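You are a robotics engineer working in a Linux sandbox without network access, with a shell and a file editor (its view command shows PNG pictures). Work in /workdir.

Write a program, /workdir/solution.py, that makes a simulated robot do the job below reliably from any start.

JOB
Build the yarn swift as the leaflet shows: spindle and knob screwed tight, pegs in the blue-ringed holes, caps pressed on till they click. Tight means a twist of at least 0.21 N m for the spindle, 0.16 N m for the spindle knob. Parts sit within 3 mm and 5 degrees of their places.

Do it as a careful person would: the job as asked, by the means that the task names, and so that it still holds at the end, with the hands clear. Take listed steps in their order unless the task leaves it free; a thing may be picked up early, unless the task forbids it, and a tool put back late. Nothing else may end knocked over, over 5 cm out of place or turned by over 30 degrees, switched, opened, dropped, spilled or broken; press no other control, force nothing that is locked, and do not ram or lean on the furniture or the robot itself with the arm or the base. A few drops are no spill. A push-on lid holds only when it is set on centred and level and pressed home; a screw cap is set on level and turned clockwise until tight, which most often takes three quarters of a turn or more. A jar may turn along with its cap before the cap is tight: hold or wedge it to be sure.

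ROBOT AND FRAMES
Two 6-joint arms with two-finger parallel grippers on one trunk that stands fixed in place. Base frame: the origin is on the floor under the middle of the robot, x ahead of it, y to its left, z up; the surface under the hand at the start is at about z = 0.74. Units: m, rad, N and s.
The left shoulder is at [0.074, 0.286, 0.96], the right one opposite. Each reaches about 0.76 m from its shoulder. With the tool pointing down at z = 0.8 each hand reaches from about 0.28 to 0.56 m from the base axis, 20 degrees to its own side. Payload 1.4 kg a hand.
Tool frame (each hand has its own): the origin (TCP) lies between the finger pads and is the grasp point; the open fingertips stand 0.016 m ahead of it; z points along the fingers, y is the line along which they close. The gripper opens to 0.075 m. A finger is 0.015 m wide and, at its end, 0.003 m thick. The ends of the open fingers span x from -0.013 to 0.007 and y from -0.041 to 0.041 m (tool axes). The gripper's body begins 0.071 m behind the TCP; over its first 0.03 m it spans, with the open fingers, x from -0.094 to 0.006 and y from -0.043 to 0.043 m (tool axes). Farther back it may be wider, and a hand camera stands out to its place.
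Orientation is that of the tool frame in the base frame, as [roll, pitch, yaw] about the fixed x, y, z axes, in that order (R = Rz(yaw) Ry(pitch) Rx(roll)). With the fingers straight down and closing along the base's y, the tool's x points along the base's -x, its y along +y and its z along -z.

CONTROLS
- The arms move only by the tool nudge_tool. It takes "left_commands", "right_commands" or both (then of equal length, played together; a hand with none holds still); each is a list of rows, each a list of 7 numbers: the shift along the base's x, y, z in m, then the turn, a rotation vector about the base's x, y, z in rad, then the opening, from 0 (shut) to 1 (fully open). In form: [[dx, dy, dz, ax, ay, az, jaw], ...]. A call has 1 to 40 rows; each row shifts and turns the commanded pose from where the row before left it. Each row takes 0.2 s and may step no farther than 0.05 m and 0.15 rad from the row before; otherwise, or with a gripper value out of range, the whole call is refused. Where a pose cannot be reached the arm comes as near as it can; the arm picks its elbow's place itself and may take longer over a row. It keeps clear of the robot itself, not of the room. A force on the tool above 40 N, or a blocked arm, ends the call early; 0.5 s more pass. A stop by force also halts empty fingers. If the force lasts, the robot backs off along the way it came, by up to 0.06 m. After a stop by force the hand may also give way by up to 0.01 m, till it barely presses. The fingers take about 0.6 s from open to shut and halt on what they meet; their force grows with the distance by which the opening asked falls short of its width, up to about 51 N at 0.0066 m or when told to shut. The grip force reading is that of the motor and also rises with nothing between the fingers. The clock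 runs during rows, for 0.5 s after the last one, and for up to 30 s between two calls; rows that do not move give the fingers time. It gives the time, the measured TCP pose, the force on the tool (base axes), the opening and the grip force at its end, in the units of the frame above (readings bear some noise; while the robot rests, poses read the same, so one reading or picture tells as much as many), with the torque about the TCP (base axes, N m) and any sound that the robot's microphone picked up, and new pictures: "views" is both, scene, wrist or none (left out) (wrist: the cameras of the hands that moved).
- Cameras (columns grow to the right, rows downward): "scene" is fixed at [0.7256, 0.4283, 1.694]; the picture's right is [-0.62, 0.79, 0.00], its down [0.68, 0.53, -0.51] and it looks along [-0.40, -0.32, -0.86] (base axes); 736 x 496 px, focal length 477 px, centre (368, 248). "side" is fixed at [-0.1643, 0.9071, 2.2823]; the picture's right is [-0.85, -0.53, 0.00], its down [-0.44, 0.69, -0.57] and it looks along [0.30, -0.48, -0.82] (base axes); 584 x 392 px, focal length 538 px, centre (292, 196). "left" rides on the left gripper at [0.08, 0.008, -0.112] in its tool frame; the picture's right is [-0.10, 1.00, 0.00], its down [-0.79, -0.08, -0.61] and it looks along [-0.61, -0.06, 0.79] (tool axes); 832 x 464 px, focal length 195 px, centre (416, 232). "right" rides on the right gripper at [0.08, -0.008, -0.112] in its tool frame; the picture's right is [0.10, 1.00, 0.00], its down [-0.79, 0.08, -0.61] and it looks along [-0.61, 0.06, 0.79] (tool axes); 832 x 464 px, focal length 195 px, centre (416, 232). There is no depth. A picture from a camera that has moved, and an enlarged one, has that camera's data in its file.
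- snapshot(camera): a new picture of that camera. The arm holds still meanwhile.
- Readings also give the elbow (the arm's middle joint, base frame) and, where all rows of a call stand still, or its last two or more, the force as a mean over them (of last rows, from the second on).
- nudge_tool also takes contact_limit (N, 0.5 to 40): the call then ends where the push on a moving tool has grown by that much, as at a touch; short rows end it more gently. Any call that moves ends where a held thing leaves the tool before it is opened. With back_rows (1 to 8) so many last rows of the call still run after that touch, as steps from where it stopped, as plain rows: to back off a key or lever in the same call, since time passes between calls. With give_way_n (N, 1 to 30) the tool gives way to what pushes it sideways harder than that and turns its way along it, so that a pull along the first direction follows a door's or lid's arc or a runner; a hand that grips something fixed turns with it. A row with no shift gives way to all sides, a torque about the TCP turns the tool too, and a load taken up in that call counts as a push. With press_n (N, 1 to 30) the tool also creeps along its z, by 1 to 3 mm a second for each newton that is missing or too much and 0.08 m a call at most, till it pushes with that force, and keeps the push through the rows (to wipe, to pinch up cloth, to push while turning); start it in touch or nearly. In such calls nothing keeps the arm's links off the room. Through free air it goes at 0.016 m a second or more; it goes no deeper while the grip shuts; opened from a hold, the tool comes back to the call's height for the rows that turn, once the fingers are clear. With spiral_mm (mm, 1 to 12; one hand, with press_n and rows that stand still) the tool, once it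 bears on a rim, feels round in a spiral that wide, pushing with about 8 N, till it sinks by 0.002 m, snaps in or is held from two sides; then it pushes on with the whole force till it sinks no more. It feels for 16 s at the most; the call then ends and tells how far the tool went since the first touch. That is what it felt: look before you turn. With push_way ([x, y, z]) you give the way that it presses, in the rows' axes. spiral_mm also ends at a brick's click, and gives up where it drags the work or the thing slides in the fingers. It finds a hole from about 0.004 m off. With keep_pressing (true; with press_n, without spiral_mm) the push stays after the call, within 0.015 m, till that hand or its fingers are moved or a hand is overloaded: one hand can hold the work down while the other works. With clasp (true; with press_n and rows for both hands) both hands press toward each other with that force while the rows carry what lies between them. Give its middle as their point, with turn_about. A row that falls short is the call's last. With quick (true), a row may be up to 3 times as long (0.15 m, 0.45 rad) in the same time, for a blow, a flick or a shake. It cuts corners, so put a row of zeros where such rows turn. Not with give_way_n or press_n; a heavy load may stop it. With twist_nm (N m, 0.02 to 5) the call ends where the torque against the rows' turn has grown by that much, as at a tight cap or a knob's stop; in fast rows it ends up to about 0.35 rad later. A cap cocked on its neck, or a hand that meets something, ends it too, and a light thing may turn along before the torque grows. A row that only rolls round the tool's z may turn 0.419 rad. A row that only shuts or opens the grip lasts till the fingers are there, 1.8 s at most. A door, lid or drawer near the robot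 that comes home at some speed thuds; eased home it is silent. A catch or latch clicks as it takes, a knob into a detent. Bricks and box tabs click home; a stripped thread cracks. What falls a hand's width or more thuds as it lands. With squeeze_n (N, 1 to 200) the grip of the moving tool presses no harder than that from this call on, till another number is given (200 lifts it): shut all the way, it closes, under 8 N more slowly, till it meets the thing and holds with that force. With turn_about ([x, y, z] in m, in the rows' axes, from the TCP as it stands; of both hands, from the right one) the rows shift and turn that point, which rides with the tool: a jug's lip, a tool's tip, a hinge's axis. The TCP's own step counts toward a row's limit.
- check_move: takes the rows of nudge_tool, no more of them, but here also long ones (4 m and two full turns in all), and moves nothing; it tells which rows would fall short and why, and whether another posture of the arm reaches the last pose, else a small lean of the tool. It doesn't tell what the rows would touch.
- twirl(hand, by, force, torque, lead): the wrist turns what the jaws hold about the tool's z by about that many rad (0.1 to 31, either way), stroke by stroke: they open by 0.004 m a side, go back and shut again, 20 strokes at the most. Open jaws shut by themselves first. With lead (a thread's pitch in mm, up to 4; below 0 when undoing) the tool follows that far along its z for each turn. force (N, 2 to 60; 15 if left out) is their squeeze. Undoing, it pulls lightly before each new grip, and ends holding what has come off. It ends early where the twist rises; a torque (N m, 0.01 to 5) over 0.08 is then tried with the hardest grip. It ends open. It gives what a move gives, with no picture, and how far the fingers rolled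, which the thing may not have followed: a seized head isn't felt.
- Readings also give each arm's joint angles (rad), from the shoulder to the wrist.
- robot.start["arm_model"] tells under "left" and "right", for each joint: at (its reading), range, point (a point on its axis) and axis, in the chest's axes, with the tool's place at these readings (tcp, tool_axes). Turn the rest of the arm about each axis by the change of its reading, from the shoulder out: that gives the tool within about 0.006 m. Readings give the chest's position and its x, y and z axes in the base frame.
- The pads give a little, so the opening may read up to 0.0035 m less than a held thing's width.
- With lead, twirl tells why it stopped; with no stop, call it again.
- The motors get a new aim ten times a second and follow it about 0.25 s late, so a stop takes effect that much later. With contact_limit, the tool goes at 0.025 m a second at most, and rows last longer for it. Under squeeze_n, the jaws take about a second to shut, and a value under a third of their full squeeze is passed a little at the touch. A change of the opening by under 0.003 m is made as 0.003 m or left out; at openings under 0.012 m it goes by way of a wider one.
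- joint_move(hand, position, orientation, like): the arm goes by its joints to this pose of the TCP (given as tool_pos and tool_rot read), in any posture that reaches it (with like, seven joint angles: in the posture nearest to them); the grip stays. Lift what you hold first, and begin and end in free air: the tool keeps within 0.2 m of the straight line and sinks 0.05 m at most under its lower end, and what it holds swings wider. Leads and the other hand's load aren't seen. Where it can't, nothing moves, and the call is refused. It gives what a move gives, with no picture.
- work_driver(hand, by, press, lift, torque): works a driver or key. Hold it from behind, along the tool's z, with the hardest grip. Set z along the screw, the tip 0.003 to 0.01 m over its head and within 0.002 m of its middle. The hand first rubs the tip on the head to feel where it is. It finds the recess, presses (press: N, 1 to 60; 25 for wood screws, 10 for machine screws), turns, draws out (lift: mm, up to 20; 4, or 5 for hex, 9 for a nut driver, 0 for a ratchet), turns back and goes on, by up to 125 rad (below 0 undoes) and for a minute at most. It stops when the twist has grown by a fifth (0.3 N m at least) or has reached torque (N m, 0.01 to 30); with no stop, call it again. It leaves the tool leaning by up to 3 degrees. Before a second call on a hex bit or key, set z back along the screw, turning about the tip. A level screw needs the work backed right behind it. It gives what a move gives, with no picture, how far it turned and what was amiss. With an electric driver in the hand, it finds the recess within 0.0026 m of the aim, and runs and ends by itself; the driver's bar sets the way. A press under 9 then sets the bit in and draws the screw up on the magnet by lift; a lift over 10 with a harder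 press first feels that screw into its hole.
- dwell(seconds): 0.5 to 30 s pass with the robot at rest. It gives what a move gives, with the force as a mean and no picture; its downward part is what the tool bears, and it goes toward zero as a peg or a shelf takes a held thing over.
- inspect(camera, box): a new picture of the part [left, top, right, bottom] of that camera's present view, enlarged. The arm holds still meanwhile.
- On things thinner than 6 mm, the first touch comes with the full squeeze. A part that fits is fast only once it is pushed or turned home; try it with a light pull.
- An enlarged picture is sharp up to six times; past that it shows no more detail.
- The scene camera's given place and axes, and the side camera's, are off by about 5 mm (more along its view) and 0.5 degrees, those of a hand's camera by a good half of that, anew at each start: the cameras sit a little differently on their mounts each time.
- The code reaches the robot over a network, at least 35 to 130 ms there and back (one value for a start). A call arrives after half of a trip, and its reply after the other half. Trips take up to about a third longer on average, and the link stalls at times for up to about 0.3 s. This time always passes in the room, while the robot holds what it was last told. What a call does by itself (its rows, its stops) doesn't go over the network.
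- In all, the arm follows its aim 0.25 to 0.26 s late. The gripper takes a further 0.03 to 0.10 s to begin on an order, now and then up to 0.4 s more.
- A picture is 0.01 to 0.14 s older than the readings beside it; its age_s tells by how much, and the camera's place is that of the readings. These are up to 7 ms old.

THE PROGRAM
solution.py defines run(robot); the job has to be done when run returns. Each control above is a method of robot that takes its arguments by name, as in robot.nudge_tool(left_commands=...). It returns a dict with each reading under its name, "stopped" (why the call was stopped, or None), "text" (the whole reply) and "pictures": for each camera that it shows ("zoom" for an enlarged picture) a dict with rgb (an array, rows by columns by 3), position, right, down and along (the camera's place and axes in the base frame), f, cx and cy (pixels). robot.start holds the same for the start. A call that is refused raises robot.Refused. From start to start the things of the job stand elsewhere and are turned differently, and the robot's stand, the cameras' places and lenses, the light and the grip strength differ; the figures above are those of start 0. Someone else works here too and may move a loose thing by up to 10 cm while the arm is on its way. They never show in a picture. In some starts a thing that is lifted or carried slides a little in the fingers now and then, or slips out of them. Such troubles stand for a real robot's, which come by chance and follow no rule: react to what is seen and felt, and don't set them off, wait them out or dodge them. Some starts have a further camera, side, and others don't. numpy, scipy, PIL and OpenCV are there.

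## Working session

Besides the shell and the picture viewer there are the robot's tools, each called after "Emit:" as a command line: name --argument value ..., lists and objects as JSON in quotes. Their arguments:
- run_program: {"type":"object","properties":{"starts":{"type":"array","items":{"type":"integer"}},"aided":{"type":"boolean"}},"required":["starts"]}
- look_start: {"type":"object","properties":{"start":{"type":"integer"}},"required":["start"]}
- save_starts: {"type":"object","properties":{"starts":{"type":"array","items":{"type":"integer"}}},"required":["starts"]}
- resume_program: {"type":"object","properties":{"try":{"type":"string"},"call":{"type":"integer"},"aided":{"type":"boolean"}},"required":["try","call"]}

Start 0 reads:
clock: 0.0
left_tool_pos: [0.2718, 0.0344, 0.9638]
left_tool_rot: [-3.14, 0.009, 3.14]
left_force: [-0.2, -0.5, -1.3]
left_ft_torque: [-0.01, -0.01, -0.03]
left_grip_width: 0.0749
left_grip_force: 0.1
left_joint angles: [0.806, 0.367, 0.0, 1.452, 1.316, 1.576, 0.805]
left_elbow: [0.139, 0.2172, 1.2062]
right_tool_pos: [0.2041, -0.5157, 0.9624]
right_tool_rot: [-3.133, 0.0, 3.138]
right_force: [-0.7, 0.7, 0.3]
right_ft_torque: [-0.06, 0.01, 0.01]
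right_grip_width: 0.0749
right_grip_force: 0.0
right_joint angles: [-0.85, 0.051, 0.0, 1.843, 1.241, 1.576, -0.846]
right_elbow: [0.0818, -0.3251, 1.2238]
chest position: [0.0, -0.0002, 0.9599]
chest axes: [[1.0, 0.0, 0.0], [0.0, 1.0, 0.0], [0.0, 0.0, 1.0]]
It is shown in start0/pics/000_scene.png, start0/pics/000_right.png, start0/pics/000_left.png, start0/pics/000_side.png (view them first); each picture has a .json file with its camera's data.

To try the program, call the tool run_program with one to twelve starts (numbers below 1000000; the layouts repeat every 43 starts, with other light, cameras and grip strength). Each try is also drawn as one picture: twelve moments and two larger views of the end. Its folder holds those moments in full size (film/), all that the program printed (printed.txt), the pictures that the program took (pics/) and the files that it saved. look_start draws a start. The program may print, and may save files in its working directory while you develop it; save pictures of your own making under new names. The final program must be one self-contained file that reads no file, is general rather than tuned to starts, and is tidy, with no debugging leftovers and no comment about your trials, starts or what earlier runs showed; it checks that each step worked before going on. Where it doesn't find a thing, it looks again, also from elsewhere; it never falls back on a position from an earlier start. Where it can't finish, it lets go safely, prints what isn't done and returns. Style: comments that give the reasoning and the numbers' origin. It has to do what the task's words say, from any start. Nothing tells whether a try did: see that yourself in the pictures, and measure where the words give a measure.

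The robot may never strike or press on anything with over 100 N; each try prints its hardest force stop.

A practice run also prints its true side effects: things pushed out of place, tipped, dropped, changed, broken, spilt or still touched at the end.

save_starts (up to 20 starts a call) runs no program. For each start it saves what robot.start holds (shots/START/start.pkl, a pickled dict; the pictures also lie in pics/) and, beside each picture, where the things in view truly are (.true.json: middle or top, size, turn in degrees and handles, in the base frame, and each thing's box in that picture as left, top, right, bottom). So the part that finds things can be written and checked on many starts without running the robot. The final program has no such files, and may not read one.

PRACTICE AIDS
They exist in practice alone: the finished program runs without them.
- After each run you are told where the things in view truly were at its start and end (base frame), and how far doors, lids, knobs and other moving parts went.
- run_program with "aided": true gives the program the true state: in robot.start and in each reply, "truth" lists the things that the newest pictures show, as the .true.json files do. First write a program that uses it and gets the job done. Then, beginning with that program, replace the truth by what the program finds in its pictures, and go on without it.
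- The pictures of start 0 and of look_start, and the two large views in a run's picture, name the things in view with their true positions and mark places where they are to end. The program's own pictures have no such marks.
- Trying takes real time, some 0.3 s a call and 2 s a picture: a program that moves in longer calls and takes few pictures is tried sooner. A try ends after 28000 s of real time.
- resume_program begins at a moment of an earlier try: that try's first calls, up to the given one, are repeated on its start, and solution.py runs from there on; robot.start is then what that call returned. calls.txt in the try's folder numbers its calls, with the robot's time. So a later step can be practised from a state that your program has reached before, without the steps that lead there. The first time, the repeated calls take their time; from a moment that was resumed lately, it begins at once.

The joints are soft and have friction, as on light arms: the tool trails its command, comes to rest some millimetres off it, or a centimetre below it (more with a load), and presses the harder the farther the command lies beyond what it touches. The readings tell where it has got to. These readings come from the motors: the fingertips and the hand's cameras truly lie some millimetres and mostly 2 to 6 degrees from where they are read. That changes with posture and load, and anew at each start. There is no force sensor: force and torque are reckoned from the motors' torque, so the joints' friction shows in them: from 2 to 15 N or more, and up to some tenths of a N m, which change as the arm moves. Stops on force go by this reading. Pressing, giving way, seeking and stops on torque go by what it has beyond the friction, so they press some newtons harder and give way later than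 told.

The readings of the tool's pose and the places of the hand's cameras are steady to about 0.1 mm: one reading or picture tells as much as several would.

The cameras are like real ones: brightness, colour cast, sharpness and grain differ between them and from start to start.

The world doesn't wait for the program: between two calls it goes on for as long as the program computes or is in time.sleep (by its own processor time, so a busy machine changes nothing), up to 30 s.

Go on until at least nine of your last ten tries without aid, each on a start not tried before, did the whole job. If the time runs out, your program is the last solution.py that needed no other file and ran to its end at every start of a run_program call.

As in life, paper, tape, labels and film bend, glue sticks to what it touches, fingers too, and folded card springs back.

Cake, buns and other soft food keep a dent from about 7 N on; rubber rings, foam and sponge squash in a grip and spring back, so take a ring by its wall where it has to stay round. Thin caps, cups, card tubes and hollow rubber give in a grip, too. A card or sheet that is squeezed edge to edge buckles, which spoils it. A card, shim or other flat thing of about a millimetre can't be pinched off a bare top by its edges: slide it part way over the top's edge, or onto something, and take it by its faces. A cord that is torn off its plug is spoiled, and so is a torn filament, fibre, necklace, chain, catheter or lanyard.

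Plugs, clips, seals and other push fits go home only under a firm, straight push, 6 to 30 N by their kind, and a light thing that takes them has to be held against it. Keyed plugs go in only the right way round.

```bash
cd /workdir; ls -laR . | head -60; nproc; free -g; python3 -c "import numpy, scipy, cv2, PIL; print(numpy.__version__, scipy.__version__, cv2.__version__, PIL.__version__)"; python3 --version
```

```text
.:
total 16
drwxr-xr-x  4 agent agent 4096 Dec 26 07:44 .
drwxr-xr-x 22 root  root  4096 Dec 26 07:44 ..
drwxr-xr-x  2 agent agent 4096 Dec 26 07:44 pics
drwxr-xr-x  3 agent agent 4096 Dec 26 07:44 start0

./pics:
total 8
drwxr-xr-x 2 agent agent 4096 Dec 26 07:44 .
drwxr-xr-x 4 agent agent 4096 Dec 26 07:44 ..

./start0:
total 12
drwxr-xr-x 3 agent agent 4096 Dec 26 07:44 .
drwxr-xr-x 4 agent agent 4096 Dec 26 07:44 ..
drwxr-xr-x 2 agent agent 4096 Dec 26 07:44 pics

./start0/pics:
total 2060
drwxr-xr-x 2 agent agent   4096 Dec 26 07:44 .
drwxr-xr-x 3 agent agent   4096 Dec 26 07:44 ..
-rw-r--r-- 1 agent agent    197 Jan  1  1970 000_left.json
-rw-r--r-- 1 agent agent 554162 Jan  1  1970 000_left.png
-rw-r--r-- 1 agent agent    200 Jan  1  1970 000_right.json
-rw-r--r-- 1 agent agent 492707 Jan  1  1970 000_right.png
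-rw-r--r-- 1 agent agent    195 Jan  1  1970 000_scene.json
-rw-r--r-- 1 agent agent 584316 Jan  1  1970 000_scene.png
-rw-r--r-- 1 agent agent    199 Jan  1  1970 000_side.json
-rw-r--r-- 1 agent agent 444462 Jan  1  1970 000_side.png
2
               total        used        free      shared  buff/cache   available
Mem:               3           0           3           0           0           3
Swap:              0           0           0
2.3.5 1.16.1 4.12.0 12.3.0
Python 3.13.15
```

View /workdir/start0/pics/000_scene.png

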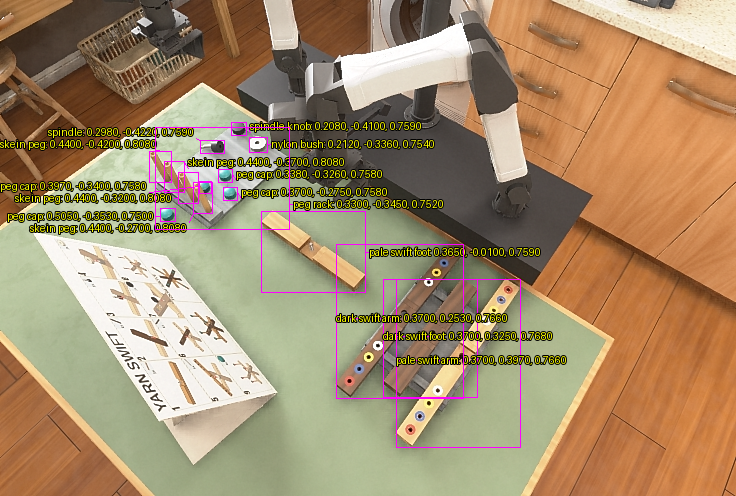

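View /workdir/start0/pics/000_right.png

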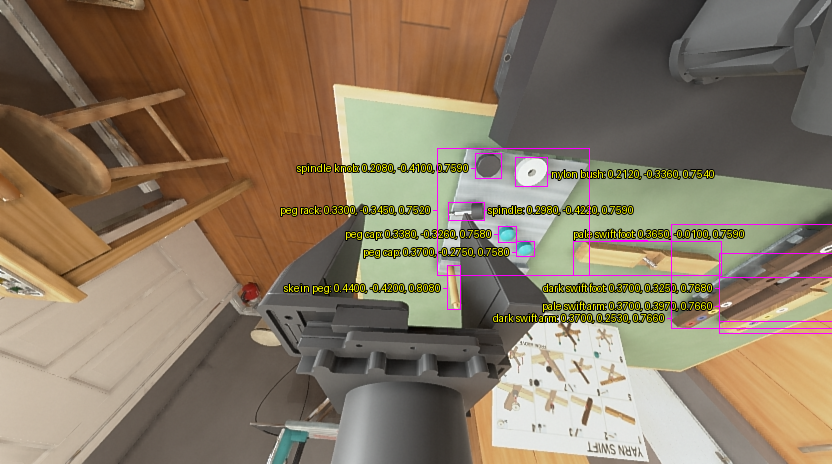

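View /workdir/start0/pics/000_left.png

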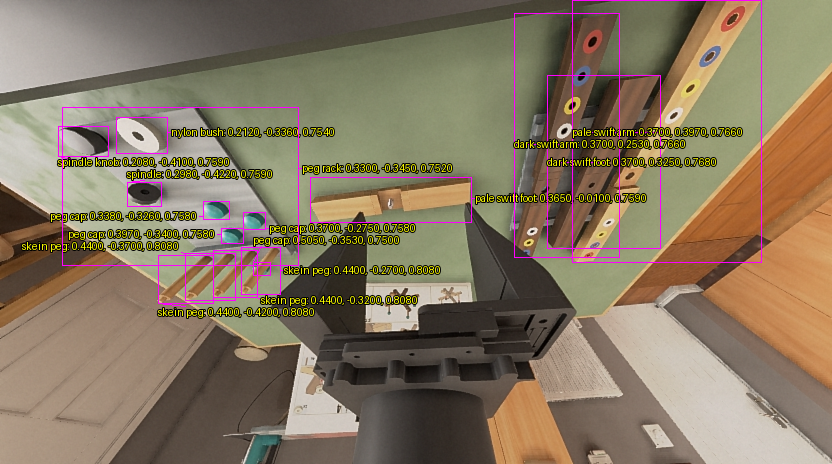

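View /workdir/start0/pics/000_side.png

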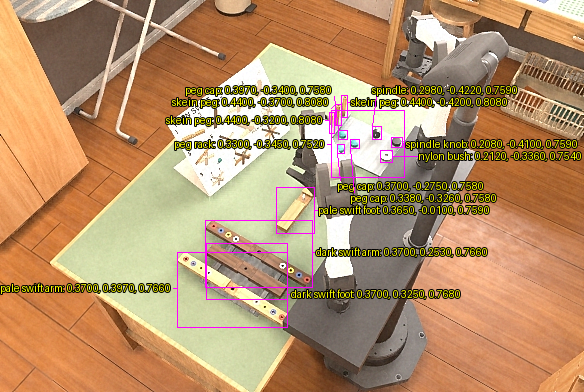

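Emit:
save_starts --starts '[0,1,2,3,4,5,6,7,8,9,10,11,12,13,14,15,16,17,18,19]'

```text
shots/0: start.pkl, pics/000_scene.true.json, pics/000_right.true.json, pics/000_left.true.json, pics/000_side.true.json
shots/1: start.pkl, pics/000_scene.true.json, pics/000_right.true.json, pics/000_left.true.json, pics/000_side.true.json
shots/2: start.pkl, pics/000_scene.true.json, pics/000_right.true.json, pics/000_left.true.json, pics/000_side.true.json
shots/3: start.pkl, pics/000_scene.true.json, pics/000_right.true.json, pics/000_left.true.json, pics/000_side.true.json
shots/4: start.pkl, pics/000_scene.true.json, pics/000_right.true.json, pics/000_left.true.json, pics/000_side.true.json
shots/5: start.pkl, pics/000_scene.true.json, pics/000_right.true.json, pics/000_left.true.json, pics/000_side.true.json
shots/6: start.pkl, pics/000_scene.true.json, pics/000_right.true.json, pics/000_left.true.json, pics/000_side.true.json
shots/7: start.pkl, pics/000_scene.true.json, pics/000_right.true.json, pics/000_left.true.json, pics/000_side.true.json
shots/8: start.pkl, pics/000_scene.true.json, pics/000_right.true.json, pics/000_left.true.json, pics/000_side.true.json
shots/9: start.pkl, pics/000_scene.true.json, pics/000_right.true.json, pics/000_left.true.json, pics/000_side.true.json
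shots/10: start.pkl, pics/000_scene.true.json, pics/000_right.true.json, pics/000_left.true.json, pics/000_side.true.json
shots/11: start.pkl, pics/000_scene.true.json, pics/000_right.true.json, pics/000_left.true.json, pics/000_side.true.json
shots/12: start.pkl, pics/000_scene.true.json, pics/000_right.true.json, pics/000_left.true.json, pics/000_side.true.json
shots/13: start.pkl, pics/000_scene.true.json, pics/000_right.true.json, pics/000_left.true.json, pics/000_side.true.json
shots/14: start.pkl, pics/000_scene.true.json, pics/000_right.true.json, pics/000_left.true.json, pics/000_side.true.json
shots/15: start.pkl, pics/000_scene.true.json, pics/000_right.true.json, pics/000_left.true.json, pics/000_side.true.json
shots/16: start.pkl, pics/000_scene.true.json, pics/000_right.true.json, pics/000_left.true.json, pics/000_side.true.json
shots/17: start.pkl, pics/000_scene.true.json, pics/000_right.true.json, pics/000_left.true.json, pics/000_side.true.json
shots/18: start.pkl, pics/000_scene.true.json, pics/000_right.true.json, pics/000_left.true.json, pics/000_side.true.json
shots/19: start.pkl, pics/000_scene.true.json, pics/000_right.true.json, pics/000_left.true.json, pics/000_side.true.json
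```

```bash
cd /workdir; cat start0/pics/*.json; cat > solution.py <<'E'
def run(robot):
    print(robot.start.keys())
    print(robot.start['text'])
    print(robot.start['arm_model'])
    print([m for m in dir(robot) if not m.startswith('_')])
    for box in ([30,230,280,470],[30,230,160,330],[90,290,220,390],[130,340,280,440],[140,110,300,230],[250,200,380,300],[330,240,530,450]):
        r=robot.inspect(camera='scene',box=box)
        print(r['text'])
        print({k:(v if k!='rgb' else v.shape) for k,v in r['pictures']['zoom'].items()})
    r=robot.inspect(camera='right',box=[480,310,660,464])
    r=robot.inspect(camera='right',box=[430,140,600,320])
    r=robot.inspect(camera='left',box=[300,160,480,240])
E
```

```text
{"position": [0.1913, 0.0425, 1.0753], "right": [0.101, 0.9949, -0.001], "down": [0.7815, -0.0788, 0.619], "along": [0.6157, -0.0633, -0.7854], "f": 195.1, "cx": 416.0, "cy": 232.0, "age_s": 0.037}{"position": [0.1248, -0.5222, 1.0745], "right": [-0.0936, 0.9956, -0.0086], "down": [0.7878, 0.0793, 0.6108], "along": [0.6087, 0.0505, -0.7917], "f": 195.1, "cx": 416.0, "cy": 232.0, "age_s": 0.034}{"position": [0.7256, 0.4283, 1.694], "right": [-0.6155, 0.7881, 0.0], "down": [0.6771, 0.5288, -0.5118], "along": [-0.4034, -0.315, -0.8591], "f": 476.9, "cx": 368.0, "cy": 248.0, "age_s": 0.03}{"position": [-0.1643, 0.9071, 2.2823], "right": [-0.8461, -0.533, 0.0], "down": [-0.4372, 0.6941, -0.5719], "along": [0.3048, -0.4839, -0.8203], "f": 538.5, "cx": 292.0, "cy": 196.0, "age_s": 0.021}
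```

Emit:
run_program --starts '[0]' --aided true

```text
start 0: the program ran to its end; ended at 1 s after 10 calls; force stops 0; side effects: none; picture: runs/002_start0/film.png
truly, at the start (base frame, m): pale swift foot middle [0.365, -0.01, 0.759], turned -90.0 degrees; dark swift foot middle [0.37, 0.325, 0.768], turned 0.0 degrees; nylon bush middle [0.212, -0.336, 0.754], turned 84.0 degrees; pale swift arm middle [0.37, 0.397, 0.766], turned 0.0 degrees; dark swift arm middle [0.37, 0.253, 0.766], turned 0.0 degrees; skein peg middle [0.44, -0.27, 0.808], turned -90.0 degrees; skein peg middle [0.44, -0.32, 0.808], turned -90.0 degrees; skein peg middle [0.44, -0.37, 0.808], turned -90.0 degrees; skein peg middle [0.44, -0.42, 0.808], turned -90.0 degrees; spindle middle [0.298, -0.422, 0.759], turned -65.0 degrees; spindle knob middle [0.208, -0.41, 0.759], turned -136.0 degrees; peg cap middle [0.37, -0.275, 0.758], turned -90.0 degrees; peg cap middle [0.397, -0.34, 0.758], turned 114.0 degrees; peg cap middle [0.505, -0.353, 0.75], turned -41.0 degrees; peg cap middle [0.338, -0.326, 0.758], turned -131.0 degrees; peg rack middle [0.33, -0.345, 0.752], turned -90.0 degrees
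truly, at the end (base frame, m): pale swift foot middle [0.365, -0.01, 0.759], turned -90.0 degrees; dark swift foot middle [0.37, 0.325, 0.768], turned 0.0 degrees; nylon bush middle [0.212, -0.336, 0.754], turned 84.0 degrees; pale swift arm middle [0.37, 0.397, 0.766], turned 0.0 degrees; dark swift arm middle [0.37, 0.253, 0.766], turned 0.0 degrees; skein peg middle [0.44, -0.27, 0.808], turned -90.0 degrees; skein peg middle [0.44, -0.32, 0.808], turned -90.0 degrees; skein peg middle [0.44, -0.37, 0.808], turned -90.0 degrees; skein peg middle [0.44, -0.42, 0.808], turned -90.0 degrees; spindle middle [0.298, -0.422, 0.759], turned -65.0 degrees; spindle knob middle [0.208, -0.41, 0.759], turned -136.0 degrees; peg cap middle [0.37, -0.275, 0.758], turned -90.0 degrees; peg cap middle [0.397, -0.34, 0.758], turned 114.0 degrees; peg cap middle [0.505, -0.353, 0.75], turned -41.0 degrees; peg cap middle [0.338, -0.326, 0.758], turned -131.0 degrees; peg rack middle [0.33, -0.345, 0.752], turned -90.0 degrees
334]], 'axis': [[0.0, 0.0, 1.0], [0.7515, 0.6598, 0.0], [0.0, 0.0, 0.0], [0.7515, 0.6598, 0.0], [0.7515, 0.6598, 0.0], [-0.6598, 0.7515, -0.0062], [-0.0003, -0.0085, -1.0]], 'slides': [False, False, False, False, False, False, False], 'tcp': [0.2041, -0.5156, 0.0024], 'tool_axes': [[-1.0, 0.003, 0.0003], [0.003, 1.0, -0.0085], [-0.0003, -0.0085, -1.0]]}}
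['Refused', 'start']
2.07 times; it has an f, cx and cy of its own
{'position': array([0.7256, 0.4283, 1.694 ]), 'right': array([-0.6155,  0.7881,  0.    ]), 'down': array([ 0.6771,  0.5288, -0.5118]), 'along': array([-0.4034, -0.315 , -0.8591]), 'f': 985.5, 'cx': 760.5, 'cy': 37.2, 'age_s': 0.033, 'rgb': (496, 736, 3)}
4.96 times; it has an f, cx and cy of its own
{'position': array([0.7256, 0.4283, 1.694 ]), 'right': array([-0.6155,  0.7881,  0.    ]), 'down': array([ 0.6771,  0.5288, -0.5118]), 'along': array([-0.4034, -0.315 , -0.8591]), 'f': 2365.2, 'cx': 1722.1, 'cy': 89.3, 'age_s': 0.026, 'rgb': (496, 736, 3)}
4.96 times; it has an f, cx and cy of its own
{'position': array([0.7256, 0.4283, 1.694 ]), 'right': array([-0.6155,  0.7881,  0.    ]), 'down': array([ 0.6771,  0.5288, -0.5118]), 'along': array([-0.4034, -0.315 , -0.8591]), 'f': 2365.2, 'cx': 1424.5, 'cy': -208.3, 'age_s': 0.043, 'rgb': (496, 736, 3)}
4.91 times; it has an f, cx and cy of its own
{'position': array([0.7256, 0.4283, 1.694 ]), 'right': array([-0.6155,  0.7881,  0.    ]), 'down': array([ 0.6771,  0.5288, -0.5118]), 'along': array([-0.4034, -0.315 , -0.8591]), 'f': 2339.8, 'cx': 1167.8, 'cy': -448.7, 'age_s': 0.036, 'rgb': (496, 736, 3)}
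4.13 times; it has an f, cx and cy of its own
{'position': array([0.7256, 0.4283, 1.694 ]), 'right': array([-0.6155,  0.7881,  0.    ]), 'down': array([ 0.6771,  0.5288, -0.5118]), 'along': array([-0.4034, -0.315 , -0.8591]), 'f': 1971.0, 'cx': 979.7, 'cy': 570.4, 'age_s': 0.019, 'rgb': (496, 736, 3)}
4.96 times; it has an f, cx and cy of its own
{'position': array([0.7256, 0.4283, 1.694 ]), 'right': array([-0.6155,  0.7881,  0.    ]), 'down': array([ 0.6771,  0.5288, -0.5118]), 'along': array([-0.4034, -0.315 , -0.8591]), 'f': 2365.2, 'cx': 630.9, 'cy': 238.1, 'age_s': 0.045, 'rgb': (496, 736, 3)}
2.36 times; it has an f, cx and cy of its own
{'position': array([0.7256, 0.4283, 1.694 ]), 'right': array([-0.6155,  0.7881,  0.    ]), 'down': array([ 0.6771,  0.5288, -0.5118]), 'along': array([-0.4034, -0.315 , -0.8591]), 'f': 1126.3, 'cx': 221.6, 'cy': 18.9, 'age_s': 0.038, 'rgb': (496, 736, 3)}
```

```bash
cd /workdir; ls -R runs shots/0; cat runs/002_start0/printed.txt | head -c 6000; echo; cat shots/0/pics/000_scene.true.json
```

```text
runs:
002_start0

runs/002_start0:
calls.txt
film
film.png
pics
printed.txt
solution.py

runs/002_start0/film:
00_0s.png
01_0s.png
02_0s.png
03_0s.png
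04_0s.png
05_0s.png
06_1s.png
07_1s.png
08_1s.png
09_1s.png
10_1s.png
11_1s.png

runs/002_start0/pics:
000_left.json
000_left.png
000_right.json
000_right.png
000_scene.json
000_scene.png
000_side.json
000_side.png
001_zoom.json
001_zoom.png
002_zoom.json
002_zoom.png
003_zoom.json
003_zoom.png
004_zoom.json
004_zoom.png
005_zoom.json
005_zoom.png
006_zoom.json
006_zoom.png
007_zoom.json
007_zoom.png
008_zoom.json
008_zoom.png
009_zoom.json
009_zoom.png
010_zoom.json
010_zoom.png

shots/0:
pics
start.pkl

shots/0/pics:
000_left.json
000_left.png
000_left.true.json
000_right.json
000_right.png
000_right.true.json
000_scene.json
000_scene.png
000_scene.true.json
000_side.json
000_side.png
000_side.true.json
dict_keys(['stopped', 'text', 'clock', 'left_tool_pos', 'left_tool_rot', 'left_force', 'left_ft_torque', 'left_grip_width', 'left_grip_force', 'left_joint angles', 'left_elbow', 'right_tool_pos', 'right_tool_rot', 'right_force', 'right_ft_torque', 'right_grip_width', 'right_grip_force', 'right_joint angles', 'right_elbow', 'chest position', 'chest axes', 'truth', 'pictures', 'arm_model'])
clock: 0.0
left_tool_pos: [0.2718, 0.0344, 0.9638]
left_tool_rot: [-3.14, 0.009, 3.14]
left_force: [-0.2, -0.5, -1.3]
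left_ft_torque: [-0.01, -0.01, -0.03]
left_grip_width: 0.0749
left_grip_force: 0.1
left_joint angles: [0.806, 0.367, 0.0, 1.452, 1.316, 1.576, 0.805]
left_elbow: [0.139, 0.2172, 1.2062]
right_tool_pos: [0.2041, -0.5157, 0.9624]
right_tool_rot: [-3.133, 0.0, 3.138]
right_force: [-0.7, 0.7, 0.3]
right_ft_torque: [-0.06, 0.01, 0.01]
right_grip_width: 0.0749
right_grip_force: 0.0
right_joint angles: [-0.85, 0.051, 0.0, 1.843, 1.241, 1.576, -0.846]
right_elbow: [0.0818, -0.3251, 1.2238]
chest position: [0.0, -0.0002, 0.9599]
chest axes: [[1.0, 0.0, 0.0], [0.0, 1.0, 0.0], [0.0, 0.0, 1.0]]
{'left': {'at': [0.80652, 0.36669, 0.0, 1.45194, 1.31511, 1.57586, 0.80442], 'range': [[-2.58309, 3.01942], [-1.53589, 2.05949], [0.0, 0.0], [0.03491, 3.05433], [-1.53589, 1.53589], [0.03491, 3.10669], [-2.05949, 2.05949]], 'point': [[0.06, 0.3, -0.0409], [0.0738, 0.2855, 0.0], [0.0738, 0.2855, 0.0], [0.1393, 0.2172, 0.2464], [0.3139, 0.0351, 0.2445], [0.3416, 0.0062, 0.1708], [0.3146, 0.0347, 0.1352]], 'axis': [[0.0, 0.0, -1.0], [0.7219, 0.692, 0.0], [0.0, 0.0, 0.0], [0.7219, 0.692, 0.0], [0.7219, 0.692, 0.0], [0.692, -0.7219, 0.0078], [-0.0091, 0.0022, 1.0]], 'slides': [False, False, False, False, False, False, False], 'tcp': [0.2718, 0.0345, 0.0038], 'tool_axes': [[-1.0, 0.0022, -0.0091], [0.0022, 1.0, -0.0022], [0.0091, -0.0022, -1.0]]}, 'right': {'at': [-0.85032, 0.05044, 0.0, 1.84377, 1.24128, 1.57673, -0.84736], 'range': [[-2.58309, 3.01942], [-1.53589, 2.05949], [0.0, 0.0], [0.03491, 3.05433], [-1.53589, 1.53589], [0.03491, 3.10669], [-2.05949, 2.05949]], 'point': [[0.06, -0.3, -0.0409], [0.0732, -0.315, 0.0], [0.0732, -0.315, 0.0], [0.082, -0.325, 0.2637], [0.2478, -0.5139, 0.2427], [0.2742, -0.544, 0.169], [0.2481, -0.5146, 0.1334]], 'axis': [[0.0, 0.0, 1.0], [0.7515, 0.6598, 0.0],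 [0.0, 0.0, 0.0], [0.7515, 0.6598, 0.0], [0.7515, 0.6598, 0.0], [-0.6598, 0.7515, -0.0062], [-0.0003, -0.0085, -1.0]], 'slides': [False, False, False, False, False, False, False], 'tcp': [0.2041, -0.5156, 0.0024], 'tool_axes': [[-1.0, 0.003, 0.0003], [0.003, 1.0, -0.0085], [-0.0003, -0.0085, -1.0]]}}
['Refused', 'start']
2.07 times; it has an f, cx and cy of its own
{'position': array([0.7256, 0.4283, 1.694 ]), 'right': array([-0.6155,  0.7881,  0.    ]), 'down': array([ 0.6771,  0.5288, -0.5118]), 'along': array([-0.4034, -0.315 , -0.8591]), 'f': 985.5, 'cx': 760.5, 'cy': 37.2, 'age_s': 0.033, 'rgb': (496, 736, 3)}
4.96 times; it has an f, cx and cy of its own
{'position': array([0.7256, 0.4283, 1.694 ]), 'right': array([-0.6155,  0.7881,  0.    ]), 'down': array([ 0.6771,  0.5288, -0.5118]), 'along': array([-0.4034, -0.315 , -0.8591]), 'f': 2365.2, 'cx': 1722.1, 'cy': 89.3, 'age_s': 0.026, 'rgb': (496, 736, 3)}
4.96 times; it has an f, cx and cy of its own
{'position': array([0.7256, 0.4283, 1.694 ]), 'right': array([-0.6155,  0.7881,  0.    ]), 'down': array([ 0.6771,  0.5288, -0.5118]), 'along': array([-0.4034, -0.315 , -0.8591]), 'f': 2365.2, 'cx': 1424.5, 'cy': -208.3, 'age_s': 0.043, 'rgb': (496, 736, 3)}
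4.91 times; it has an f, cx and cy of its own
{'position': array([0.7256, 0.4283, 1.694 ]), 'right': array([-0.6155,  0.7881,  0.    ]), 'down': array([ 0.6771,  0.5288, -0.5118]), 'along': array([-0.4034, -0.315 , -0.8591]), 'f': 2339.8, 'cx': 1167.8, 'cy': -448.7, 'age_s': 0.036, 'rgb': (496, 736, 3)}
4.13 times; it has an f, cx and cy of its own
{'position': array([0.7256, 0.4283, 1.694 ]), 'right': array([-0.6155,  0.7881,  0.    ]), 'down': array([ 0.6771,  0.5288, -0.5118]), 'along': array([-0.4034, -0.315 , -0.8591]), 'f': 1971.0, 'cx': 979.7, 'cy': 570.4, 'age_s': 0.019, 'rgb': (496, 736, 3)}
4.96 times; it has an f, cx and cy of its own
{'position': array([0.7256, 0.4283, 1.694 ]), 'right': array([-0.6155,  0.7881,  0.    ]), 'down': array([ 0.6771,  0.5288, -0.5118]), 'along': array([-0.4034, -0.315 , -0.8591]), 'f': 2365.2, 'cx': 630.9, 'cy': 238.1, 'age_s': 0.045, 'rgb': (496, 736, 3)}
2.36 times; it has an f, cx and cy of its own
{'position': array([0.7256, 0.4283, 1.694 ]), 'right': array([-0.6155,  0.7881,  0.    ]), 'down': array([ 0.6771,  0.5288, -0.5118]), 'along': array([-0.4034, -0.315 , -0.8591]), 'f': 1126.3, 'cx': 221.6, 'cy': 18.9, 'age_s': 0.038, 'rgb': (496, 736, 3)}

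{"time_s": 0.0, "things": [{"name": "pale swift foot", "centre": [0.365, -0.01, 0.759], "size": [0.28, 0.04, 0.038], "yaw": -90.0, "tilt": 0, "foot_top_z": [0.74, 0.778], "box": [261, 211, 365, 292]}, {"name": "dark swift foot", "centre": [0.37, 0.325, 0.768], "size": [0.28, 0.04, 0.024], "yaw": 0.0, "tilt": 0, "foot_top_z": [0.756, 0.78], "box": [383, 279, 477, 397]}, {"name": "nylon bush", "centre": [0.212, -0.336, 0.754], "size": [0.044, 0.044, 0.012], "yaw": 84.0, "tilt": 0, "foot_top_z": [0.748, 0.76], "box": [249, 137, 267, 152]}, {"name": "pale swift arm", "centre": [0.37, 0.397, 0.766], "size": [0.4, 0.036, 0.02], "yaw": 0.0, "tilt": 0, "foot_top_z": [0.756, 0.776], "box": [396, 279, 520, 447]}, {"name": "dark swift arm", "centre": [0.37, 0.253, 0.766], "size": [0.4, 0.036, 0.02], "yaw": 0.0, "tilt": 0, "foot_top_z": [0.756, 0.776], "box": [336, 244, 463, 398]}, {"name": "skein peg", "centre": [0.44, -0.27, 0.808], "size": [0.016, 0.016, 0.117], "yaw": -90.0, "tilt": 0, "foot_top_z": [0.75, 0.867], "box": [193, 182, 212, 213]}, {"name": "skein peg", "centre": [0.44, -0.32, 0.808], "size": [0.016, 0.016, 0.117], "yaw": -90.0, "tilt": 0, "foot_top_z": [0.75, 0.867], "box": [178, 172, 198, 203]}, {"name": "skein peg", "centre": [0.44, -0.37, 0.808], "size": [0.016, 0.016, 0.117], "yaw": -90.0, "tilt": 0, "foot_top_z": [0.75, 0.867], "box": [164, 161, 184, 192]}, {"name": "skein peg", "centre": [0.44, -0.42, 0.808], "size": [0.016, 0.016, 0.117], "yaw": -90.0, "tilt": 0, "foot_top_z": [0.75, 0.867], "box": [149, 151, 171, 182]}, {"name": "spindle", "centre": [0.298, -0.422, 0.759], "size": [0.032, 0.032, 0.063], "yaw": -65.0, "tilt": 107, "foot_top_z": [0.735, 0.784], "box": [200, 140, 224, 153]}, {"name": "spindle knob", "centre": [0.208, -0.41, 0.759], "size": [0.036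, 0.036, 0.022], "yaw": -136.0, "tilt": 0, "foot_top_z": [0.748, 0.77], "box": [231, 122, 246, 135]}, {"name": "peg cap", "centre": [0.37, -0.275, 0.758], "size": [0.03, 0.03, 0.02], "yaw": -90.0, "tilt": 0, "foot_top_z": [0.748, 0.768], "box": [223, 187, 237, 200]}, {"name": "peg cap", "centre": [0.397, -0.34, 0.758], "size": [0.03, 0.03, 0.02], "yaw": 114.0, "tilt": 0, "foot_top_z": [0.748, 0.768], "box": [199, 181, 211, 193]}, {"name": "peg cap", "centre": [0.505, -0.353, 0.75], "size": [0.03, 0.03, 0.02], "yaw": -41.0, "tilt": 0, "foot_top_z": [0.74, 0.76], "box": [160, 208, 175, 221]}, {"name": "peg cap", "centre": [0.338, -0.326, 0.758], "size": [0.03, 0.03, 0.02], "yaw": -131.0, "tilt": 0, "foot_top_z": [0.748, 0.768], "box": [218, 169, 232, 182]}, {"name": "peg rack", "centre": [0.33, -0.345, 0.752], "size": [0.2, 0.28, 0.024], "yaw": -90.0, "tilt": 0, "foot_top_z": [0.74, 0.764], "box": [155, 127, 289, 229]}]}
```

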